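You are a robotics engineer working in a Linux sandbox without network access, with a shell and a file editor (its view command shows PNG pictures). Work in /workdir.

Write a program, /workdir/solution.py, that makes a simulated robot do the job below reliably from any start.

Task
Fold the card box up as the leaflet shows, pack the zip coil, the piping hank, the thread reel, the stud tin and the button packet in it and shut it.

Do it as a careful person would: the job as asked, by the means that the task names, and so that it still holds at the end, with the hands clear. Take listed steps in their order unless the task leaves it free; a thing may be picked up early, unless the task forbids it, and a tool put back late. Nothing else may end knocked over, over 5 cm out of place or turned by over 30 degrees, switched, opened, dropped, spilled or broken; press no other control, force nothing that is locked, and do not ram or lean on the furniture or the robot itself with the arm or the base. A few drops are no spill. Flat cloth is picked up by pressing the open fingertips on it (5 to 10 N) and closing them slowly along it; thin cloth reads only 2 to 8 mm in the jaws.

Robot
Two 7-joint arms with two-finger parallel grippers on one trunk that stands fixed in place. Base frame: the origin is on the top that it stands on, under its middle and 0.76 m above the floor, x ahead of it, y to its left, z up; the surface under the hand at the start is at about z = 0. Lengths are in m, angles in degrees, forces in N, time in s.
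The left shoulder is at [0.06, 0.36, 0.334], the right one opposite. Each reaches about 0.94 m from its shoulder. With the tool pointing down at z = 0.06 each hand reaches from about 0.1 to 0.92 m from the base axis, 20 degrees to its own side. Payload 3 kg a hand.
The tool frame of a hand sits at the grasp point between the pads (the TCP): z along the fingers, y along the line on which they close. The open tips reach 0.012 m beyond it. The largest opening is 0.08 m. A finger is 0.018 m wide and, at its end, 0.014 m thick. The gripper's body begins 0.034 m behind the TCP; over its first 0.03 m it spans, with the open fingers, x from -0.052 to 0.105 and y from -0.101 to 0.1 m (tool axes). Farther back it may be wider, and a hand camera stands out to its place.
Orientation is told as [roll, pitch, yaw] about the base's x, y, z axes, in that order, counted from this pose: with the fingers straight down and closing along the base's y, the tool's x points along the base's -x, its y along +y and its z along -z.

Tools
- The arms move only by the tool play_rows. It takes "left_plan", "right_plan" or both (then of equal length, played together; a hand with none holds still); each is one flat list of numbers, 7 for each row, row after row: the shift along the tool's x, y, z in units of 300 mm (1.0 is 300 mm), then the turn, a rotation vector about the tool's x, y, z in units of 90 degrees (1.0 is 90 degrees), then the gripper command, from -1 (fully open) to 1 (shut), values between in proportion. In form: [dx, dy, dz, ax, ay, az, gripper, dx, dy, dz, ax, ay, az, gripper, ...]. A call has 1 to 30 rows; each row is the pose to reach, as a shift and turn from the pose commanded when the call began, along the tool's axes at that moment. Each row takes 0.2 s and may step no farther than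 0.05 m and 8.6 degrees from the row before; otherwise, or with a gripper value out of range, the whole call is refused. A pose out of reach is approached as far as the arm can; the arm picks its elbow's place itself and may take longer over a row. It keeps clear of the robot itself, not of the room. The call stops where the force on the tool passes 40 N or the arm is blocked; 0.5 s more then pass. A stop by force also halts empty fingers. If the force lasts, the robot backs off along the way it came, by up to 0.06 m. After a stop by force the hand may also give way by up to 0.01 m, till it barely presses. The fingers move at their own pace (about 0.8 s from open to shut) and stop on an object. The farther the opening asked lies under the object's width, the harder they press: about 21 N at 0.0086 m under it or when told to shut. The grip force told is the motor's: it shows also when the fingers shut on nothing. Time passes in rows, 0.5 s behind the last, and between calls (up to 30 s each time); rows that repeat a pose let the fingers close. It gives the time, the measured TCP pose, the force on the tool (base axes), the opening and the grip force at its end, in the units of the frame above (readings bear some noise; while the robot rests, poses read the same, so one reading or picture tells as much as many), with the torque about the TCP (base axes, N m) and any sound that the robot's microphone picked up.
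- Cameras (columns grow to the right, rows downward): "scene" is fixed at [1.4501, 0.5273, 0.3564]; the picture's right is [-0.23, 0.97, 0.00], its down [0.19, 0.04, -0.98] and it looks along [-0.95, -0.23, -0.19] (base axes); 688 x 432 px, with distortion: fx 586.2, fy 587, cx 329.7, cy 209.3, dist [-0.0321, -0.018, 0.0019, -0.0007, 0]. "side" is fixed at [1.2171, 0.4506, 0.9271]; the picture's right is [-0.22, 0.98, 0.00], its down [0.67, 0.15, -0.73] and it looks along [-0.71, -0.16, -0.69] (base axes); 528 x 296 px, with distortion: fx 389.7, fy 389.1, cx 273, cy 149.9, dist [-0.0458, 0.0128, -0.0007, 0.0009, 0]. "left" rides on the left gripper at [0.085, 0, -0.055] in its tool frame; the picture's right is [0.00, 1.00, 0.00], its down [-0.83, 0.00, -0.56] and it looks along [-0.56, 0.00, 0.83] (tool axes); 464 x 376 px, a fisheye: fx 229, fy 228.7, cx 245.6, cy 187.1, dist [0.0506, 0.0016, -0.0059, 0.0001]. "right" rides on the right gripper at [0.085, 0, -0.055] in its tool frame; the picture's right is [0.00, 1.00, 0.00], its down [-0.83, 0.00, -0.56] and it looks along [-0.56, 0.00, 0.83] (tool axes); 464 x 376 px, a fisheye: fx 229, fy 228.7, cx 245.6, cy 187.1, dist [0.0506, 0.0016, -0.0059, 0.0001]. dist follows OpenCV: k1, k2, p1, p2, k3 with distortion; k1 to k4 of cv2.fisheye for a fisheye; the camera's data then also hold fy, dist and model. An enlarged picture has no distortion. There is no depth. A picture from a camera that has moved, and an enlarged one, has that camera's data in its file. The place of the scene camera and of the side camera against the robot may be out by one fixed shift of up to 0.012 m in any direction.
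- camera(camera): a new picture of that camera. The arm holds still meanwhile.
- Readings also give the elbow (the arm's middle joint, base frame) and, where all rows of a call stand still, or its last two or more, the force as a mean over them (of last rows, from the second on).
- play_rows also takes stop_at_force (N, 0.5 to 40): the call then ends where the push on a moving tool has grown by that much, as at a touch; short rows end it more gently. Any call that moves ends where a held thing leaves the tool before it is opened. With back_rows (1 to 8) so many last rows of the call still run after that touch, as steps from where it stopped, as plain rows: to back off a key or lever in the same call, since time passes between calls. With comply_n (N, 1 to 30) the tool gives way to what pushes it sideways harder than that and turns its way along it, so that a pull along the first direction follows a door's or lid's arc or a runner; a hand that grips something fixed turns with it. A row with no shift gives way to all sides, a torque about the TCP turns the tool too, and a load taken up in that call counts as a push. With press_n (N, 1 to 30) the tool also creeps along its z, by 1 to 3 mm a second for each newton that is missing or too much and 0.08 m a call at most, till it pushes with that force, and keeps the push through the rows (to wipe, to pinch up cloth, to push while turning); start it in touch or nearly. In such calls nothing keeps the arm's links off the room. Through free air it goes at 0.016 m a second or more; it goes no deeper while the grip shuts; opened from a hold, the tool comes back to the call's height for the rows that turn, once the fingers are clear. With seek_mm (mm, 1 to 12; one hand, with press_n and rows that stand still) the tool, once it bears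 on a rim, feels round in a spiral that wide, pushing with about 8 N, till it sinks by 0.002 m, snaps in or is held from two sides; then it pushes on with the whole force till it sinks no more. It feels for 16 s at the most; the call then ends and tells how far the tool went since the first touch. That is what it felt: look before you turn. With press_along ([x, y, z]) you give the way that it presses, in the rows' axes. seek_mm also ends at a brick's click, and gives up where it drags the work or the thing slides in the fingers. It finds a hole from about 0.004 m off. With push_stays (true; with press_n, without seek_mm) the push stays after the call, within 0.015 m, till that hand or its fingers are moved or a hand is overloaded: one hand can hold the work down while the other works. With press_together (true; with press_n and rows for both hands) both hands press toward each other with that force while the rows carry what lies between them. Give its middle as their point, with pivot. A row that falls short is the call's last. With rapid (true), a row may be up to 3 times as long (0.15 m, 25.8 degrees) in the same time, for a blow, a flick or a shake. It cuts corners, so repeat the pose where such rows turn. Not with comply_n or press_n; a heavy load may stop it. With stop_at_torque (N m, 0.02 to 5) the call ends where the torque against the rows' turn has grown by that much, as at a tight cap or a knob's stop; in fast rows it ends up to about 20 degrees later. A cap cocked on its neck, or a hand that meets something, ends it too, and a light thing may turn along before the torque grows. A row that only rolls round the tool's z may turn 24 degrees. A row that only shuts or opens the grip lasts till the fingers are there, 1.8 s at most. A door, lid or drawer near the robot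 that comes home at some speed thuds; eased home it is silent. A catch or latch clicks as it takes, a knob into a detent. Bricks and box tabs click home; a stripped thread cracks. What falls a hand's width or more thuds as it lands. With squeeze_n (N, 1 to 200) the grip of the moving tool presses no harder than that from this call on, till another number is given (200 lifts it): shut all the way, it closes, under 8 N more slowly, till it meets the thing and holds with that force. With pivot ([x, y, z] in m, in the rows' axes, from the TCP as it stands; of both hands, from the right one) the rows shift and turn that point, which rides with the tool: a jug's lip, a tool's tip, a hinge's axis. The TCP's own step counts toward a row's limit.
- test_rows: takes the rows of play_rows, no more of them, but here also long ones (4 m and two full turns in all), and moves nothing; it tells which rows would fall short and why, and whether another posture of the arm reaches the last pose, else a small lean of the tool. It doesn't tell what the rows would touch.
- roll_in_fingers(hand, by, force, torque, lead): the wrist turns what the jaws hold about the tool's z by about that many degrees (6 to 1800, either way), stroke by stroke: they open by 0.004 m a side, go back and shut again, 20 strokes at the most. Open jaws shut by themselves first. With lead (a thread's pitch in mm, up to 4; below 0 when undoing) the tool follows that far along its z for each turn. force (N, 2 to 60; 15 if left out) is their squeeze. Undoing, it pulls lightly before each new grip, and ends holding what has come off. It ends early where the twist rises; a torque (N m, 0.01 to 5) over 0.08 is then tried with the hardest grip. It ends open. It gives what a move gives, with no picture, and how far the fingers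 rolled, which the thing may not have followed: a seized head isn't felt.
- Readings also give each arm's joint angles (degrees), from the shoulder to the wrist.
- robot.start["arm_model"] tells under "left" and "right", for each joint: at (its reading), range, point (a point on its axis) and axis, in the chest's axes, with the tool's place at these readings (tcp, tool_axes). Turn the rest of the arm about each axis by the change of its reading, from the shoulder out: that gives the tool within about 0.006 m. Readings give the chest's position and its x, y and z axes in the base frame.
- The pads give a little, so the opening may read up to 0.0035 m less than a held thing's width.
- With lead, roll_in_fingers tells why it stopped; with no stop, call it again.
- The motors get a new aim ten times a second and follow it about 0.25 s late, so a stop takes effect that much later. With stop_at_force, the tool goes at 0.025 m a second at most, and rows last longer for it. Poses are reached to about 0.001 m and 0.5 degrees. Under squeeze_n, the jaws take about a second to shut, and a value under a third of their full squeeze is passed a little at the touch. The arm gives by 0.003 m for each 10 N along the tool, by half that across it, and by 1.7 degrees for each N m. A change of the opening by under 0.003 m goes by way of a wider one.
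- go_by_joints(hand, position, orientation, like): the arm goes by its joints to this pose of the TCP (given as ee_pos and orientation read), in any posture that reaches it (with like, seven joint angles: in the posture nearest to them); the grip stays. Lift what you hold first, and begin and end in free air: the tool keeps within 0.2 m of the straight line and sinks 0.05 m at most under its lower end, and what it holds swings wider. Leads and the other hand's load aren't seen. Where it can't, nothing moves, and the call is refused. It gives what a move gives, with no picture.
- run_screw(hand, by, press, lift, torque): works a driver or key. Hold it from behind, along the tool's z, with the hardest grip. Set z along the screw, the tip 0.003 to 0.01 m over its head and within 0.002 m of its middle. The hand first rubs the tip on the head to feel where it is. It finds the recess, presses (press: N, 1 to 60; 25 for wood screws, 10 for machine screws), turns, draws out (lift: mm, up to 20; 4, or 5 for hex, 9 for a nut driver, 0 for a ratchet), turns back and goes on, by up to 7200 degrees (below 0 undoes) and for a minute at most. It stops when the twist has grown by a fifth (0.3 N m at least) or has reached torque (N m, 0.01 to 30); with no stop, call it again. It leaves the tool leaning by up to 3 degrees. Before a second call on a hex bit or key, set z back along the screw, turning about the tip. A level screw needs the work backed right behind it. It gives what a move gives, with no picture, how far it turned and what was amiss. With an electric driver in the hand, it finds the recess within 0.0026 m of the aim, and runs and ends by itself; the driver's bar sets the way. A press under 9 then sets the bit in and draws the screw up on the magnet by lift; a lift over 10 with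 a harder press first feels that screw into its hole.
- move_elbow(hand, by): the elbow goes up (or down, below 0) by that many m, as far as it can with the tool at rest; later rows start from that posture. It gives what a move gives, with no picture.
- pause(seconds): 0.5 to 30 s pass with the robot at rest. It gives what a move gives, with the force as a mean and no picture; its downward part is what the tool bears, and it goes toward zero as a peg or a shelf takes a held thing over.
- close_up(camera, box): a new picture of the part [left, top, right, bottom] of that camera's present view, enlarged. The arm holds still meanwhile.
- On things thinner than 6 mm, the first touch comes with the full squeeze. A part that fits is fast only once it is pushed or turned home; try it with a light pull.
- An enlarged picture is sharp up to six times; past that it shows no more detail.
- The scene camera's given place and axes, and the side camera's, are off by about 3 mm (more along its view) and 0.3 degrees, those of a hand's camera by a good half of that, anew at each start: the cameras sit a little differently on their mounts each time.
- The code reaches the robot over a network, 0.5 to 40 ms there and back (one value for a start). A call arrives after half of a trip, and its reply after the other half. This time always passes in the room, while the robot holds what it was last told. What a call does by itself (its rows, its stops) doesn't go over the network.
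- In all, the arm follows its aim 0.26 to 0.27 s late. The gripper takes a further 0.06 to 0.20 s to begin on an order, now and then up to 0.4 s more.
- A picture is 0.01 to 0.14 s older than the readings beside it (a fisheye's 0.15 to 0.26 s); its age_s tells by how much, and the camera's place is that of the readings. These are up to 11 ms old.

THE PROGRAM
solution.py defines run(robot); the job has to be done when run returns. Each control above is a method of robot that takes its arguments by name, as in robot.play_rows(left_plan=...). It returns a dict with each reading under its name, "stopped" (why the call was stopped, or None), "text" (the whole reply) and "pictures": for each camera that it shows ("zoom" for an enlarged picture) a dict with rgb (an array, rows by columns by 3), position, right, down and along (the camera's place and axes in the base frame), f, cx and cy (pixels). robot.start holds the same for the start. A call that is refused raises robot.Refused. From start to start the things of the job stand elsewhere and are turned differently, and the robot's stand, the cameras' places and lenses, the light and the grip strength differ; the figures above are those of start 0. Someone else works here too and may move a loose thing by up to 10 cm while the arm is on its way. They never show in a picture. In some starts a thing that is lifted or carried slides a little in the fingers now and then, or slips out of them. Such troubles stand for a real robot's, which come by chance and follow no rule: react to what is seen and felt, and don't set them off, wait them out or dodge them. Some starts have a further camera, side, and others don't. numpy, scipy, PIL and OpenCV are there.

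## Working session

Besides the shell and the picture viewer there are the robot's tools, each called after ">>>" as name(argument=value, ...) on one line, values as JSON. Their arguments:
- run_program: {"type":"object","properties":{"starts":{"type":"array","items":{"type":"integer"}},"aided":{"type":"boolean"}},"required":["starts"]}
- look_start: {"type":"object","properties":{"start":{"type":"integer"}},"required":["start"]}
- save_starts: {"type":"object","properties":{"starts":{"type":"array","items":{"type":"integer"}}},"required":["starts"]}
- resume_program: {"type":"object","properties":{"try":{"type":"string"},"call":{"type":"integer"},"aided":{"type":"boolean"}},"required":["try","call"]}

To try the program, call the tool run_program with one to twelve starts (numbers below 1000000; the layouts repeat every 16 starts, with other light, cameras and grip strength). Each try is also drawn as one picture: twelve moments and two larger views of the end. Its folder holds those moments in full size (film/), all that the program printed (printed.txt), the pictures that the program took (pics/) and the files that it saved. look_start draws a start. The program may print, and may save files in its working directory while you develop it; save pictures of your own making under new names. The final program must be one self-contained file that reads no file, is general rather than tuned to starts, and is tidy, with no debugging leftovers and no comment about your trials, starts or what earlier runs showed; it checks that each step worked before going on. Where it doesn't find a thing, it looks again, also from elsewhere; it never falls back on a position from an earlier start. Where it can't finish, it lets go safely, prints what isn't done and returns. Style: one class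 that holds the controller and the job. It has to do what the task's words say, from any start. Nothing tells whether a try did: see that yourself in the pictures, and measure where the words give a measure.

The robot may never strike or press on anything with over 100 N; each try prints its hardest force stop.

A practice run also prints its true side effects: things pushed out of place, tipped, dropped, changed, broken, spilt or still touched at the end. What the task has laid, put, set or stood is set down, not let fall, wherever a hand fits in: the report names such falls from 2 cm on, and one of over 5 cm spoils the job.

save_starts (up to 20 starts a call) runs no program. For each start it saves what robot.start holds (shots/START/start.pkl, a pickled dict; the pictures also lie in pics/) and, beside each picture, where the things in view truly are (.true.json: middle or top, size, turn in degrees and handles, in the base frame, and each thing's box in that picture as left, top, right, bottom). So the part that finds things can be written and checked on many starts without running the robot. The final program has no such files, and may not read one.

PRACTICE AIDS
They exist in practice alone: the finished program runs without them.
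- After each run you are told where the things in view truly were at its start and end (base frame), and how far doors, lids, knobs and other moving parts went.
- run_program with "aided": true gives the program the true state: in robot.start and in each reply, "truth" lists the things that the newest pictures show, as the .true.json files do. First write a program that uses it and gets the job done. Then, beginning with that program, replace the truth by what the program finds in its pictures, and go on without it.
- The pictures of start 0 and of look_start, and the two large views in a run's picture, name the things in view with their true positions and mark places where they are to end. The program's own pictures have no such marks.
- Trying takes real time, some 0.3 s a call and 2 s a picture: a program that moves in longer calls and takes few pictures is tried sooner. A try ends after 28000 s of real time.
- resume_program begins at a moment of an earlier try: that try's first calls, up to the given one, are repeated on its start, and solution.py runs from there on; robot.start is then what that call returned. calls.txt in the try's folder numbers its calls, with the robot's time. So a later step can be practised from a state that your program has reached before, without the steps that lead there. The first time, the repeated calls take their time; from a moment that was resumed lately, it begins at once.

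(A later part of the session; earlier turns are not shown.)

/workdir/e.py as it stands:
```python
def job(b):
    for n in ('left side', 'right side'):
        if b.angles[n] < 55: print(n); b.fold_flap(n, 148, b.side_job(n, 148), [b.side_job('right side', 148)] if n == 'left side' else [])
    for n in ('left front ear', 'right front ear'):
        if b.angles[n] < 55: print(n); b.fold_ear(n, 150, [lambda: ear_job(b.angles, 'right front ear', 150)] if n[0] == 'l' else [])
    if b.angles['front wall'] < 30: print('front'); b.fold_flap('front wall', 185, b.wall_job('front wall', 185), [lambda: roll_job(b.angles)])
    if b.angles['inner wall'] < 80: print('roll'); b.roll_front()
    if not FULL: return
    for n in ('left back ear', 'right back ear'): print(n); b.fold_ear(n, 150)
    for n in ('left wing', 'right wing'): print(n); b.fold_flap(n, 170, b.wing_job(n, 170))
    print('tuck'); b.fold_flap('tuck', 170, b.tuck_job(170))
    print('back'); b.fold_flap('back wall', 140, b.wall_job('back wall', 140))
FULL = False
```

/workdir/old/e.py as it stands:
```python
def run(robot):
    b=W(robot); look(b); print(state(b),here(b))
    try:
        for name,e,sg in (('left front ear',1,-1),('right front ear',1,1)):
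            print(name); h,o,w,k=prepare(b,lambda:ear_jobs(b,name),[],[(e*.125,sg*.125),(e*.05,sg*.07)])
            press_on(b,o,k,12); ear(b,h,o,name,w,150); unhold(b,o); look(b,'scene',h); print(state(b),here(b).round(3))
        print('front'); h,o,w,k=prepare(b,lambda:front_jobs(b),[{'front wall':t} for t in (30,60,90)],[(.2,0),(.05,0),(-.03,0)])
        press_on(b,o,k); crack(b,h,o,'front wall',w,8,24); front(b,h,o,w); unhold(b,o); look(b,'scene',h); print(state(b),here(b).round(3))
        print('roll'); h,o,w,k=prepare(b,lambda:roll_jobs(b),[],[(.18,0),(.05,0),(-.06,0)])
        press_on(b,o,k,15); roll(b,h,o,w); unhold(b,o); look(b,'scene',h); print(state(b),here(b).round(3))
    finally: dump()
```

>>> run_program(starts=[0,4,9], aided=true)

```text
start 0: the program ran to its end; ended at 316 s after 174 calls; force stops 3, the hardest at 40 N; side effects: none; picture: runs/042_start0/film.png
truly, at the start (base frame, m): card box middle [0.252, 0.255, 0.002], turned 87.0 degrees; zip coil middle [0.609, 0.349, 0.017], turned 171.0 degrees; card box inside top [0.251, 0.255, 0.003], turned 87.0 degrees; piping hank middle [0.595, 0.26, 0.016], turned 171.0 degrees; thread reel middle [0.528, 0.322, 0.018], turned 171.0 degrees; stud tin middle [0.512, 0.213, 0.015], turned 171.0 degrees; button packet middle [0.58, 0.166, 0.016], turned 171.0 degrees; card box right front ear middle [0.371, 0.377, 0.002], turned to -0.0 degrees (shut 90.0, open 0.0); card box right side middle [0.258, 0.383, 0.002], turned to 0.0 degrees (shut 90.0, open 0.0); card box left front ear middle [0.359, 0.122, 0.002], turned to -0.0 degrees (shut 90.0, open 0.0); card box inner wall middle [0.425, 0.247, 0.002], turned to -0.0 degrees (shut 90.0, open 0.0); card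 box wall top middle [0.395, 0.248, 0.002], turned to -0.0 degrees (shut 90.0, open 0.0); card box front wall middle [0.366, 0.249, 0.002], turned to -0.0 degrees (shut 90.0, open 0.0); leaflet middle [0.301, -0.117, 0.133], turned 172.0 degrees; notions tray middle [0.559, 0.266, 0.006], turned 171.0 degrees; card box right back ear middle [0.146, 0.388, 0.002], turned to 0.0 degrees (shut 90.0, open 0.0)
truly, at the end (base frame, m): card box middle [0.341, 0.295, 0.002], turned -6.0 degrees; zip coil middle [0.615, 0.356, 0.017], turned 175.0 degrees; card box inside top [0.341, 0.297, 0.003], turned -6.0 degrees; piping hank middle [0.607, 0.266, 0.016], turned 175.0 degrees; thread reel middle [0.536, 0.322, 0.018], turned 175.0 degrees; stud tin middle [0.528, 0.213, 0.015], turned 175.0 degrees; button packet middle [0.598, 0.171, 0.016], turned 175.0 degrees; card box back wall middle [0.353, 0.408, 0.002], turned to -0.2 degrees (shut 90.0, open 0.0); card box front wall middle [0.328, 0.182, 0.002], turned to 0.2 degrees (shut 90.0, open 0.0); card box wall top middle [0.325, 0.153, 0.002], turned to 2.7 degrees (shut 90.0, open 0.0); card box right front ear middle [0.432, 0.172, 0.028], turned to 11.3 degrees (shut 90.0, open 0.0); card box inner wall middle [0.322, 0.124, 0.007], turned to 7.0 degrees (shut 90.0, open 0.0); card box right back ear middle [0.463, 0.395, 0.027], turned to -1.3 degrees (shut 90.0, open 0.0); card box left front ear middle [0.223, 0.195, 0.028], turned to 6.8 degrees (shut 90.0, open 0.0); card box left back ear middle [0.236, 0.418, 0.024], turned to -18.0 degrees (shut 90.0, open 0.0); card box lid middle [0.365, 0.515, 0.001], turned to -0.2 degrees (shut 90.0, open 0.0)
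truly, parts that move: card box right front ear turns from 90 (shut) to 0 (open) degrees: -0 at the start, -7.3 to 13.1 on the way, 11.3 at the end; card box right side turns from 90 (shut) to 0 (open) degrees: 0 at the start, 0 to 138.9 on the way, 70.6 at the end; card box left front ear turns from 90 (shut) to 0 (open) degrees: -0 at the start, -17.7 to 13.7 on the way, 6.8 at the end; card box inner wall turns from 90 (shut) to 0 (open) degrees: -0 at the start, -0 to 22 on the way, 7 at the end; card box wall top turns from 90 (shut) to 0 (open) degrees: -0 at the start, -0 to 16 on the way, 2.7 at the end; card box front wall turns from 90 (shut) to 0 (open) degrees: -0 at the start, -0 to 4.9 on the way, 0.2 at the end; card box right back ear turns from 90 (shut) to 0 (open) degrees: 0 at the start, -7.2 to 0 on the way, -1.3 at the end; card box back wall turns from 90 (shut) to 0 (open) degrees: -0 at the start, -0.7 to 3.4 on the way, -0.2 at the end
 (the readings are from after the
   peak F [ 1.8 -1.3  0.8] H [ 0.  -0.1 -1.1] w 0.0 WT:1 IW:1 LS:95 LFE:14 LBE:-39 RS:70
   t=150 cpu=14 WT:1 IW:1 LS:82 LFE:7 LBE:-39 RS:70 [  0.381   0.293 -91.   ]
right front ear
  slide [  0.381   0.293 -91.   ] -> [  0.345   0.25  -96.   ] cpu=19
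   at [  0.34    0.251 -96.   ]
  right works, clear 0.017 [  0. -30. 180.] hold [-0.113 -0.004  0.018] [  0. -20. -60.]
STOP stopped in row 17 (right hand): the force on the tool passed its limit at 40 N (the readings are from after th
   peak F [ 0.3  0.4 -0.6] H [-0.  -0.8  0.6] w 0.0 LS:82 LFE:7 LBE:-38 RS:78 RFE:13 RBE:-1
   t=183 cpu=20 LS:78 LFE:7 LBE:-37 RS:71 RFE:12 RBE:-2 [   0.301    0.293 -107.   ]
front
  right works, clear 0.012 [  0.   0. 180.] hold [-0.07  -0.003  0.018] [  0. -20. -45.]
STOP stopped in row 2 (left hand): the force on the tool passed its limit at 40 N (the readings are from after the 
   t=204 cpu=22 IW:4 LS:79 LFE:7 LBE:-38 RS:71 RFE:12 RBE:-2 [   0.303    0.294 -107.   ]
   t=222 cpu=22 WT:2 IW:6 LS:74 LFE:7 LBE:-37 RS:70 RFE:12 RBE:-1 [   0.306    0.307 -107.   ]
   t=240 cpu=23 IW:5 LS:61 LFE:9 LBE:-37 RS:70 RFE:11 RBE:-1 [   0.31    0.32 -107.  ]
   peak F [ 0.1 -0.5 -0.8] H [0.4 0.2 2.1] w 0.0 WT:3 IW:7 LS:61 LFE:7 LBE:-37 RS:70 RFE:11 RBE:-1
   t=264 cpu=23 WT:3 IW:7 LS:61 LFE:7 LBE:-37 RS:70 RFE:11 RBE:-1 [   0.312    0.326 -107.   ]
roll
  slide [   0.312    0.326 -107.   ] -> [  0.33    0.295 -96.   ] cpu=26
   at [  0.341   0.295 -96.   ]
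  right works, clear 0.018 [ 0.  0. 90.] hold [-0.111 -0.     0.018] [  0. -20.   0.]
   peak F [-0.2  0.8 -0.6] H [ 1.  -3.1 18.7] w 0.05 WT:3 IW:7 LS:73 LFE:7 LBE:-17 RS:71 RFE:11 RBE:-1
   peak F [0.7 0.6 0.4] H [-0.4 -3.3 18.5] w 0.0447 WT:3 IW:7 LS:73 LFE:7 LBE:-17 RS:71 RFE:11 RBE:-1
   peak F [ 0.9 -0.7 -0.7] H [ 1.  -3.8 18. ] w 0.042 WT:3 IW:7 LS:73 LFE:7 LBE:-17 RS:71 RFE:11 RBE:-1
   peak F [ 0.2  0.2 -0.9] H [-0.1 -4.1 17.9] w 0.0389 WT:3 IW:7 LS:73 LFE:7 LBE:-17 RS:71 RFE:11 RBE:-1
   peak F [ 0.1 -0.4 -0.1] H [ 0.1 -3.8 17.6] w 0.0348 WT:3 IW:7 LS:73 LFE:7 LBE:-17 RS:71 RFE:11 RBE:-1
   peak F [ 0.6  0.4 -0.3] H [-0.4 -4.3 17.4] w 0.0195 WT:3 IW:7 LS:73 LFE:7 LBE:-17 RS:71 RFE:11 RBE:-1
   peak F [-0.2 -0.3 -0.4] H [ 1.  -3.1 17.3] w 0.0118 WT:3 IW:7 LS:73 LFE:7 LBE:-17 RS:71 RFE:11 RBE:-1
   peak F [-0.7  1.1  0.1] H [ 0.4 -3.5 18. ] w 0.0001 WT:3 IW:7 LS:73 LFE:7 LBE:-17 RS:71 RFE:11 RBE:-1
   t=316 cpu=26 WT:3 IW:7 LS:73 LFE:7 LBE:-18 RS:71 RFE:11 RBE:-1 [  0.341   0.295 -96.   ]

start 4: the program ran to its end; ended at 322 s after 161 calls; force stops 2, the hardest at 40 N; side effects: none; picture: runs/042_start4/film.png
truly, at the start (base frame, m): card box middle [0.279, 0.179, 0.002], turned 112.0 degrees; zip coil middle [0.6, 0.366, 0.017], turned -175.0 degrees; card box inside top [0.278, 0.178, 0.003], turned 112.0 degrees; piping hank middle [0.607, 0.276, 0.016], turned -175.0 degrees; thread reel middle [0.527, 0.32, 0.018], turned -175.0 degrees; stud tin middle [0.538, 0.211, 0.015], turned -175.0 degrees; button packet middle [0.615, 0.182, 0.016], turned -175.0 degrees; card box right front ear middle [0.335, 0.34, 0.002], turned to -0.0 degrees (shut 90.0, open 0.0); card box inner wall middle [0.439, 0.245, 0.002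], turned to -0.0 degrees (shut 90.0, open 0.0); card box wall top middle [0.412, 0.233, 0.002], turned to -0.0 degrees (shut 90.0, open 0.0); card box front wall middle [0.384, 0.222, 0.002], turned to -0.0 degrees (shut 90.0, open 0.0); card box right side middle [0.231, 0.297, 0.002], turned to 0.0 degrees (shut 90.0, open 0.0); leaflet middle [0.391, -0.145, 0.133], turned 172.0 degrees; card box left front ear middle [0.432, 0.103, 0.002], turned to -0.0 degrees (shut 90.0, open 0.0); notions tray middle [0.571, 0.274, 0.006], turned -175.0 degrees; iron heat dial middle [0.92, -0.035, 0.087], turned to 0.0 degrees (shut 0.0, open 270.0)
truly, at the end (base frame, m): card box middle [0.272, 0.143, 0.002], turned 84.0 degrees; zip coil middle [0.601, 0.366, 0.017], turned -174.0 degrees; card box inside top [0.27, 0.144, 0.003], turned 84.0 degrees; piping hank middle [0.611, 0.277, 0.016], turned -174.0 degrees; thread reel middle [0.53, 0.319, 0.018], turned -174.0 degrees; stud tin middle [0.543, 0.209, 0.015], turned -174.0 degrees; button packet middle [0.619, 0.182, 0.016], turned -174.0 degrees; card box front wall middle [0.384, 0.131, 0.002], turned to 0.2 degrees (shut 90.0, open 0.0); card box lid middle [0.052, 0.167, 0.002], turned to 0.0 degrees (shut 90.0, open 0.0); card box back wall middle [0.159, 0.156, 0.002], turned to -0.0 degrees (shut 90.0, open 0.0); card box wall top middle [0.414, 0.128, 0.002], turned to -0.3 degrees (shut 90.0, open 0.0); card box left front ear middle [0.371, 0.02, 0.027], turned to 11.0 degrees (shut 90.0, open 0.0); card box right front ear middle [0.37, 0.216, 0.036], turned to 77.1 degrees (shut 90.0, open 0.0); card box inner wall middle [0.443, 0.125, 0.002], turned to -0.1 degrees (shut 90.0, open 0.0); card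 box right back ear middle [0.172, 0.265, 0.027], turned to -0.7 degrees (shut 90.0, open 0.0); card box left side middle [0.259, 0.028, 0.023], turned to 55.4 degrees (shut 90.0, open 0.0)
truly, parts that move: card box right front ear turns from 90 (shut) to 0 (open) degrees: -0 at the start, -10.6 to 151.3 on the way, 77.1 at the end; card box inner wall turns from 90 (shut) to 0 (open) degrees: -0 at the start, -0.5 to 11.5 on the way, -0.1 at the end; card box wall top turns from 90 (shut) to 0 (open) degrees: -0 at the start, -0.5 to 12.7 on the way, -0.3 at the end; card box front wall turns from 90 (shut) to 0 (open) degrees: -0 at the start, -0 to 13.6 on the way, 0.2 at the end; card box right side turns from 90 (shut) to 0 (open) degrees: 0 at the start, 0 to 140.8 on the way, 71.5 at the end; card box left front ear turns from 90 (shut) to 0 (open) degrees: -0 at the start, -8.8 to 16.4 on the way, 11 at the end; iron heat dial turns from 0 (shut) to 270 (open) degrees: 0 at the start, 0 to 0 on the way, 0 at the end; card box right back ear turns from 90 (shut) to 0 (open) degrees: 0 at the start, -10.6 to 0.1 on the way, -0.7 at the end
-20.  90.]
   t=91 cpu=11 LS:71 RS:9 [  0.276   0.184 -48.   ]
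   peak F [-2.9  2.9 12.7] H [ 3.  -4.7 27. ] w 0.0 LS:71 RS:141 RFE:-11 RBE:-11
   t=108 cpu=12 LS:71 RS:71 [  0.276   0.184 -48.   ]
left front ear
  slide [  0.276   0.184 -48.   ] -> [  0.345   0.22  -84.   ] cpu=14
   at [  0.336   0.219 -84.   ]
  right works, clear 0.015 [   0.    0. -135.] hold [-0.113 -0.004  0.018] [  0.  20. 120.]
STOP stopped in row 20 (left hand): the force on the tool passed its limit at 40 N (the readings are from after the
   peak F [ 0.7 -0.4  1.5] H [-3.4  2.  24.2] w 0.0 WT:1 IW:1 LS:80 LFE:16 RS:70
STOP stopped in row 1 (left hand): the force on the tool passed its limit at 40 N (the readings are from after the 
   t=143 cpu=15 WT:1 IW:1 LS:75 LFE:15 RS:70 [  0.364   0.265 -77.   ]
right front ear
  slide [  0.364   0.265 -77.   ] -> [  0.255   0.175 -30.   ] cpu=18
   at [  0.257   0.166 -30.   ]
  left works, clear 0.018 [ 0. 15.  0.] hold [-0.115 -0.07   0.015] [  0.   0. 120.]
   peak F [ 1.3 -1.   0.7] H [ 1.3 -5.5 20.7] w 0.0 WT:1 IW:1 LS:71 LFE:10 RS:68 RFE:151
   t=187 cpu=20 WT:1 IW:1 LS:71 LFE:10 RS:66 RFE:77 [  0.257   0.165 -31.   ]
front
  left works, clear 0.014 [  0.   0. 180.] hold [-0.074 -0.     0.015] [  0.   0. 135.]
   t=218 cpu=24 LS:55 LFE:10 RS:66 RFE:77 [  0.257   0.167 -31.   ]
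   t=228 cpu=24 LS:55 LFE:10 RS:66 RFE:77 [  0.257   0.167 -31.   ]
   t=239 cpu=24 LS:55 LFE:10 RS:66 RFE:77 [  0.257   0.168 -31.   ]
   peak F [ 0.1 -0.1  0.4] H [-3.3 -1.4 20.5] w 0.0 LS:55 LFE:11 RS:66 RFE:77
   t=260 cpu=25 LS:55 LFE:11 RS:66 RFE:77 [  0.257   0.167 -31.   ]
roll
  slide [  0.257   0.167 -31.   ] -> [ 0.27  0.13 -6.  ] cpu=28
   at [ 0.272  0.143 -6.   ]
  left works, clear 0.011 [  0.   0. -90.] hold [-0.17  -0.     0.015] [  0.   0. 135.]
   peak F [-0.6  0.1  1.6] H [ 0.9 -6.4 15.2] w 0.0501 LS:55 LFE:11 RS:72 RFE:77
   peak F [ 0.3 -0.2  0. ] H [ 0.5 -3.  15.7] w 0.0451 LS:55 LFE:11 RS:72 RFE:77
   peak F [-0.8  1.1  0.3] H [ 1.4 -3.7 14.4] w 0.0416 LS:55 LFE:11 RS:72 RFE:77
   peak F [ 0.2 -0.6 -0.4] H [ 0.8 -2.3 14.7] w 0.0388 LS:55 LFE:11 RS:72 RFE:77
   peak F [-0.6  0.6  0.4] H [-0.  -2.5 14.8] w 0.0349 LS:55 LFE:11 RS:72 RFE:77
   peak F [-0.3 -0.6  0. ] H [ 0.4 -1.5 14.8] w 0.0199 LS:55 LFE:11 RS:72 RFE:77
   peak F [ 0.3 -0.1  0.5] H [ 0.8 -2.6 14. ] w 0.012 LS:55 LFE:11 RS:72 RFE:77
   peak F [-0.3 -0.1 -0.7] H [ 0.8 -3.  14.4] w 0.0 LS:55 LFE:11 RS:72 RFE:77
   t=322 cpu=29 LS:55 LFE:11 RS:72 RFE:77 [ 0.272  0.143 -6.   ]

start 9: the program ran to its end; ended at 334 s after 172 calls; force stops 2, the hardest at 40 N; side effects: none; picture: runs/042_start9/film.png
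truly, at the start (base frame, m): card box middle [0.23, 0.189, 0.002], turned 89.0 degrees; zip coil middle [0.608, 0.345, 0.017], turned 177.0 degrees; card box inside top [0.228, 0.189, 0.003], turned 89.0 degrees; piping hank middle [0.604, 0.255, 0.016], turned 177.0 degrees; thread reel middle [0.53, 0.308, 0.018], turned 177.0 degrees; stud tin middle [0.527, 0.198, 0.015], turned 177.0 degrees; button packet middle [0.599, 0.16, 0.016], turned 177.0 degrees; notions tray middle [0.568, 0.257, 0.006], turned 177.0 degrees; card box inner wall middle [0.403, 0.188, 0.002], turned to -0.0 degrees (shut 90.0, open 0.0); leaflet middle [0.377, -0.113, 0.133], turned -165.0 degrees; card box wall top middle [0.373, 0.188, 0.002], turned to -0.0 degrees (shut 90.0, open 0.0); card box left front ear middle [0.341, 0.06, 0.002], turned to -0.0 degrees (shut 90.0, open 0.0); card box front wall middle [0.343, 0.188, 0.002], turned to -0.0 degrees (shut 90.0, open 0.0); card box right front ear middle [0.344, 0.316, 0.002], turned to -0.0 degrees (shut 90.0, open 0.0); iron heat dial middle [0.92, -0.035, 0.087], turned to 0.0 degrees (shut 0.0, open 270.0); card box left side middle [0.229, 0.061, 0.002], turned to 0.0 degrees (shut 90.0, open 0.0)
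truly, at the end (base frame, m): card box middle [0.345, 0.377, 0.002], turned 150.0 degrees; zip coil middle [0.61, 0.347, 0.017], turned 179.0 degrees; card box inside top [0.345, 0.375, 0.003], turned 150.0 degrees; piping hank middle [0.608, 0.257, 0.016], turned 179.0 degrees; thread reel middle [0.533, 0.308, 0.018], turned 179.0 degrees; stud tin middle [0.533, 0.199, 0.015], turned 179.0 degrees; button packet middle [0.606, 0.162, 0.016], turned 179.0 degrees; card box front wall middle [0.402, 0.475, 0.002], turned to 0.3 degrees (shut 90.0, open 0.0); card box right front ear middle [0.319, 0.511, 0.033], turned to 45.5 degrees (shut 90.0, open 0.0); card box lid middle [0.235, 0.185, 0.002], turned to 0.0 degrees (shut 90.0, open 0.0); card box wall top middle [0.417, 0.501, 0.002], turned to 0.4 degrees (shut 90.0, open 0.0); card box back wall middle [0.289, 0.278, 0.002], turned to -0.0 degrees (shut 90.0, open 0.0); card box left front ear middle [0.49, 0.422, 0.029], turned to 12.9 degrees (shut 90.0, open 0.0); card box inner wall middle [0.431, 0.526, 0.002], turned to -0.0 degrees (shut 90.0, open 0.0); card box left back ear middle [0.386, 0.224, 0.026], turned to -3.6 degrees (shut 90.0, open 0.0); card box right back ear middle [0.189, 0.337, 0.025], turned to -13.7 degrees (shut 90.0, open 0.0)
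truly, parts that move: card box inner wall turns from 90 (shut) to 0 (open) degrees: -0 at the start, -0.6 to 13.9 on the way, -0 at the end; card box wall top turns from 90 (shut) to 0 (open) degrees: -0 at the start, -0.3 to 15.1 on the way, 0.4 at the end; card box left front ear turns from 90 (shut) to 0 (open) degrees: -0 at the start, -15.1 to 23.5 on the way, 12.9 at the end; card box front wall turns from 90 (shut) to 0 (open) degrees: -0 at the start, -0.2 to 13.9 on the way, 0.3 at the end; card box right front ear turns from 90 (shut) to 0 (open) degrees: -0 at the start, -11.7 to 63.3 on the way, 45.5 at the end; iron heat dial turns from 0 (shut) to 270 (open) degrees: 0 at the start, 0 to 0 on the way, 0 at the end; card box left side turns from 90 (shut) to 0 (open) degrees: 0 at the start, 0 to 142.4 on the way, 73.9 at the end; card box right side turns from 90 (shut) to 0 (open) degrees: 0 at the start, 0 to 141.2 on the way, 71.9 at the end
84.   ] cpu=18
   at [  0.337   0.22  -84.   ]
  right works, clear 0.012 [ 0.  0. 45.] hold [-0.113 -0.004  0.018] [  0. -20. -60.]
STOP stopped in row 21 (right hand): the force on the tool passed its limit at 40 N (the readings are from after th
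   peak F [-0.7  0.3  1.1] H [-0.8  0.4  1.2] w 0.0005 IW:1 LS:94 LFE:24 LBE:-20 RS:72 RFE:-2 RBE:-10
   t=143 cpu=19 IW:1 LS:76 LFE:14 LBE:-20 RS:72 RFE:-2 RBE:-10 [  0.366   0.28  -81.   ]
right front ear
  slide [  0.366   0.28  -81.   ] -> [0.27 0.13 0.  ] cpu=23
   at [  0.238   0.171 -28.   ]
   at [0.27  0.142 0.   ]
  left works, clear 0.014 [   0.    0. -135.] hold [-0.113  0.004  0.018] [   0.   20. -120.]
STOP stopped in row 24 (right hand): the force on the tool passed its limit at 40 N (the readings are from after th
   peak F [ 0.7  0.3 -0.1] H [ 0.8 -3.4  7.3] w 0.0001 WT:1 IW:1 LS:73 LFE:14 LBE:-4 RS:81 RFE:63 RBE:-17
   t=202 cpu=26 WT:1 IW:1 LS:73 LFE:14 LBE:-4 RS:75 RFE:46 RBE:-17 [0.234 0.135 2.   ]
front
  left works, clear 0.014 [  0.   0. 180.] hold [-0.074  0.     0.015] [   0.    0. -135.]
   t=228 cpu=29 LS:57 LFE:22 LBE:-4 RS:74 RFE:46 RBE:-15 [0.233 0.136 2.   ]
   t=239 cpu=29 LS:57 LFE:21 LBE:-4 RS:74 RFE:46 RBE:-15 [0.233 0.137 2.   ]
   t=250 cpu=29 LS:57 LFE:21 LBE:-4 RS:73 RFE:46 RBE:-15 [0.233 0.137 2.   ]
   peak F [ 0.1  0.6 -0.4] H [-4.2 -1.4 24.1] w 0.0001 LS:57 LFE:13 LBE:-4 RS:73 RFE:46 RBE:-15
   t=269 cpu=29 LS:57 LFE:13 LBE:-4 RS:73 RFE:46 RBE:-15 [0.233 0.137 2.   ]
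roll
  slide [0.233 0.137 2.   ] -> [ 0.33   0.385 60.   ] cpu=32
   at [ 0.345  0.376 60.   ]
  left works, clear 0.018 [  0.   0. -90.] hold [-0.17   0.     0.015] [0. 0. 0.]
   peak F [ 0.3  0.1 -0.4] H [-5.2 -2.6 19.2] w 0.0494 LS:74 LFE:13 LBE:-4 RS:72 RFE:46 RBE:-14
   peak F [ 0.7 -0.4 -0.2] H [-3.  -2.  18.4] w 0.045 LS:74 LFE:13 LBE:-4 RS:72 RFE:46 RBE:-14
   peak F [-0.2  0.3  0. ] H [-3.7 -1.8 18. ] w 0.0417 LS:74 LFE:13 LBE:-4 RS:72 RFE:46 RBE:-14
   peak F [-0.1  0.8 -0.6] H [-2.9 -2.2 16.3] w 0.0389 LS:74 LFE:13 LBE:-4 RS:72 RFE:46 RBE:-14
   peak F [0.1 0.3 0.6] H [-3.9 -2.4 18.3] w 0.0349 LS:74 LFE:13 LBE:-4 RS:72 RFE:46 RBE:-14
   peak F [ 0.4 -0.1 -0.3] H [-4.4 -2.1 18.6] w 0.0196 LS:74 LFE:13 LBE:-4 RS:72 RFE:46 RBE:-14
   peak F [-0.4  0.5  0. ] H [-4.2 -1.5 17.8] w 0.0119 LS:74 LFE:13 LBE:-4 RS:72 RFE:46 RBE:-14
   peak F [-1.2  0.2  0.1] H [-3.6 -2.  18.3] w 0.0001 LS:74 LFE:13 LBE:-4 RS:72 RFE:46 RBE:-14
   t=334 cpu=33 LS:74 LFE:13 LBE:-4 RS:72 RFE:46 RBE:-14 [ 0.345  0.377 60.   ]
```

```bash
cd /workdir && ls && wc -l src/*.py aid.py e.py
```

```text
aid.py
cam.py
e.py
fail.pkl
fake.py
fake2.py
gj.json
kin.py
last.sh
lay.py
lib.py
log.json
mk.sh
mont.py
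old
ops.py
pics
plan.py
runs
scan.py
shots
solution.py
src
start0
t.py
w
  222 src/1_arm.py
  259 src/2_card.py
  434 src/4_motion.py
   98 src/6_job.py
    2 src/9_run.py
   46 aid.py
   13 e.py
 1074 total
```

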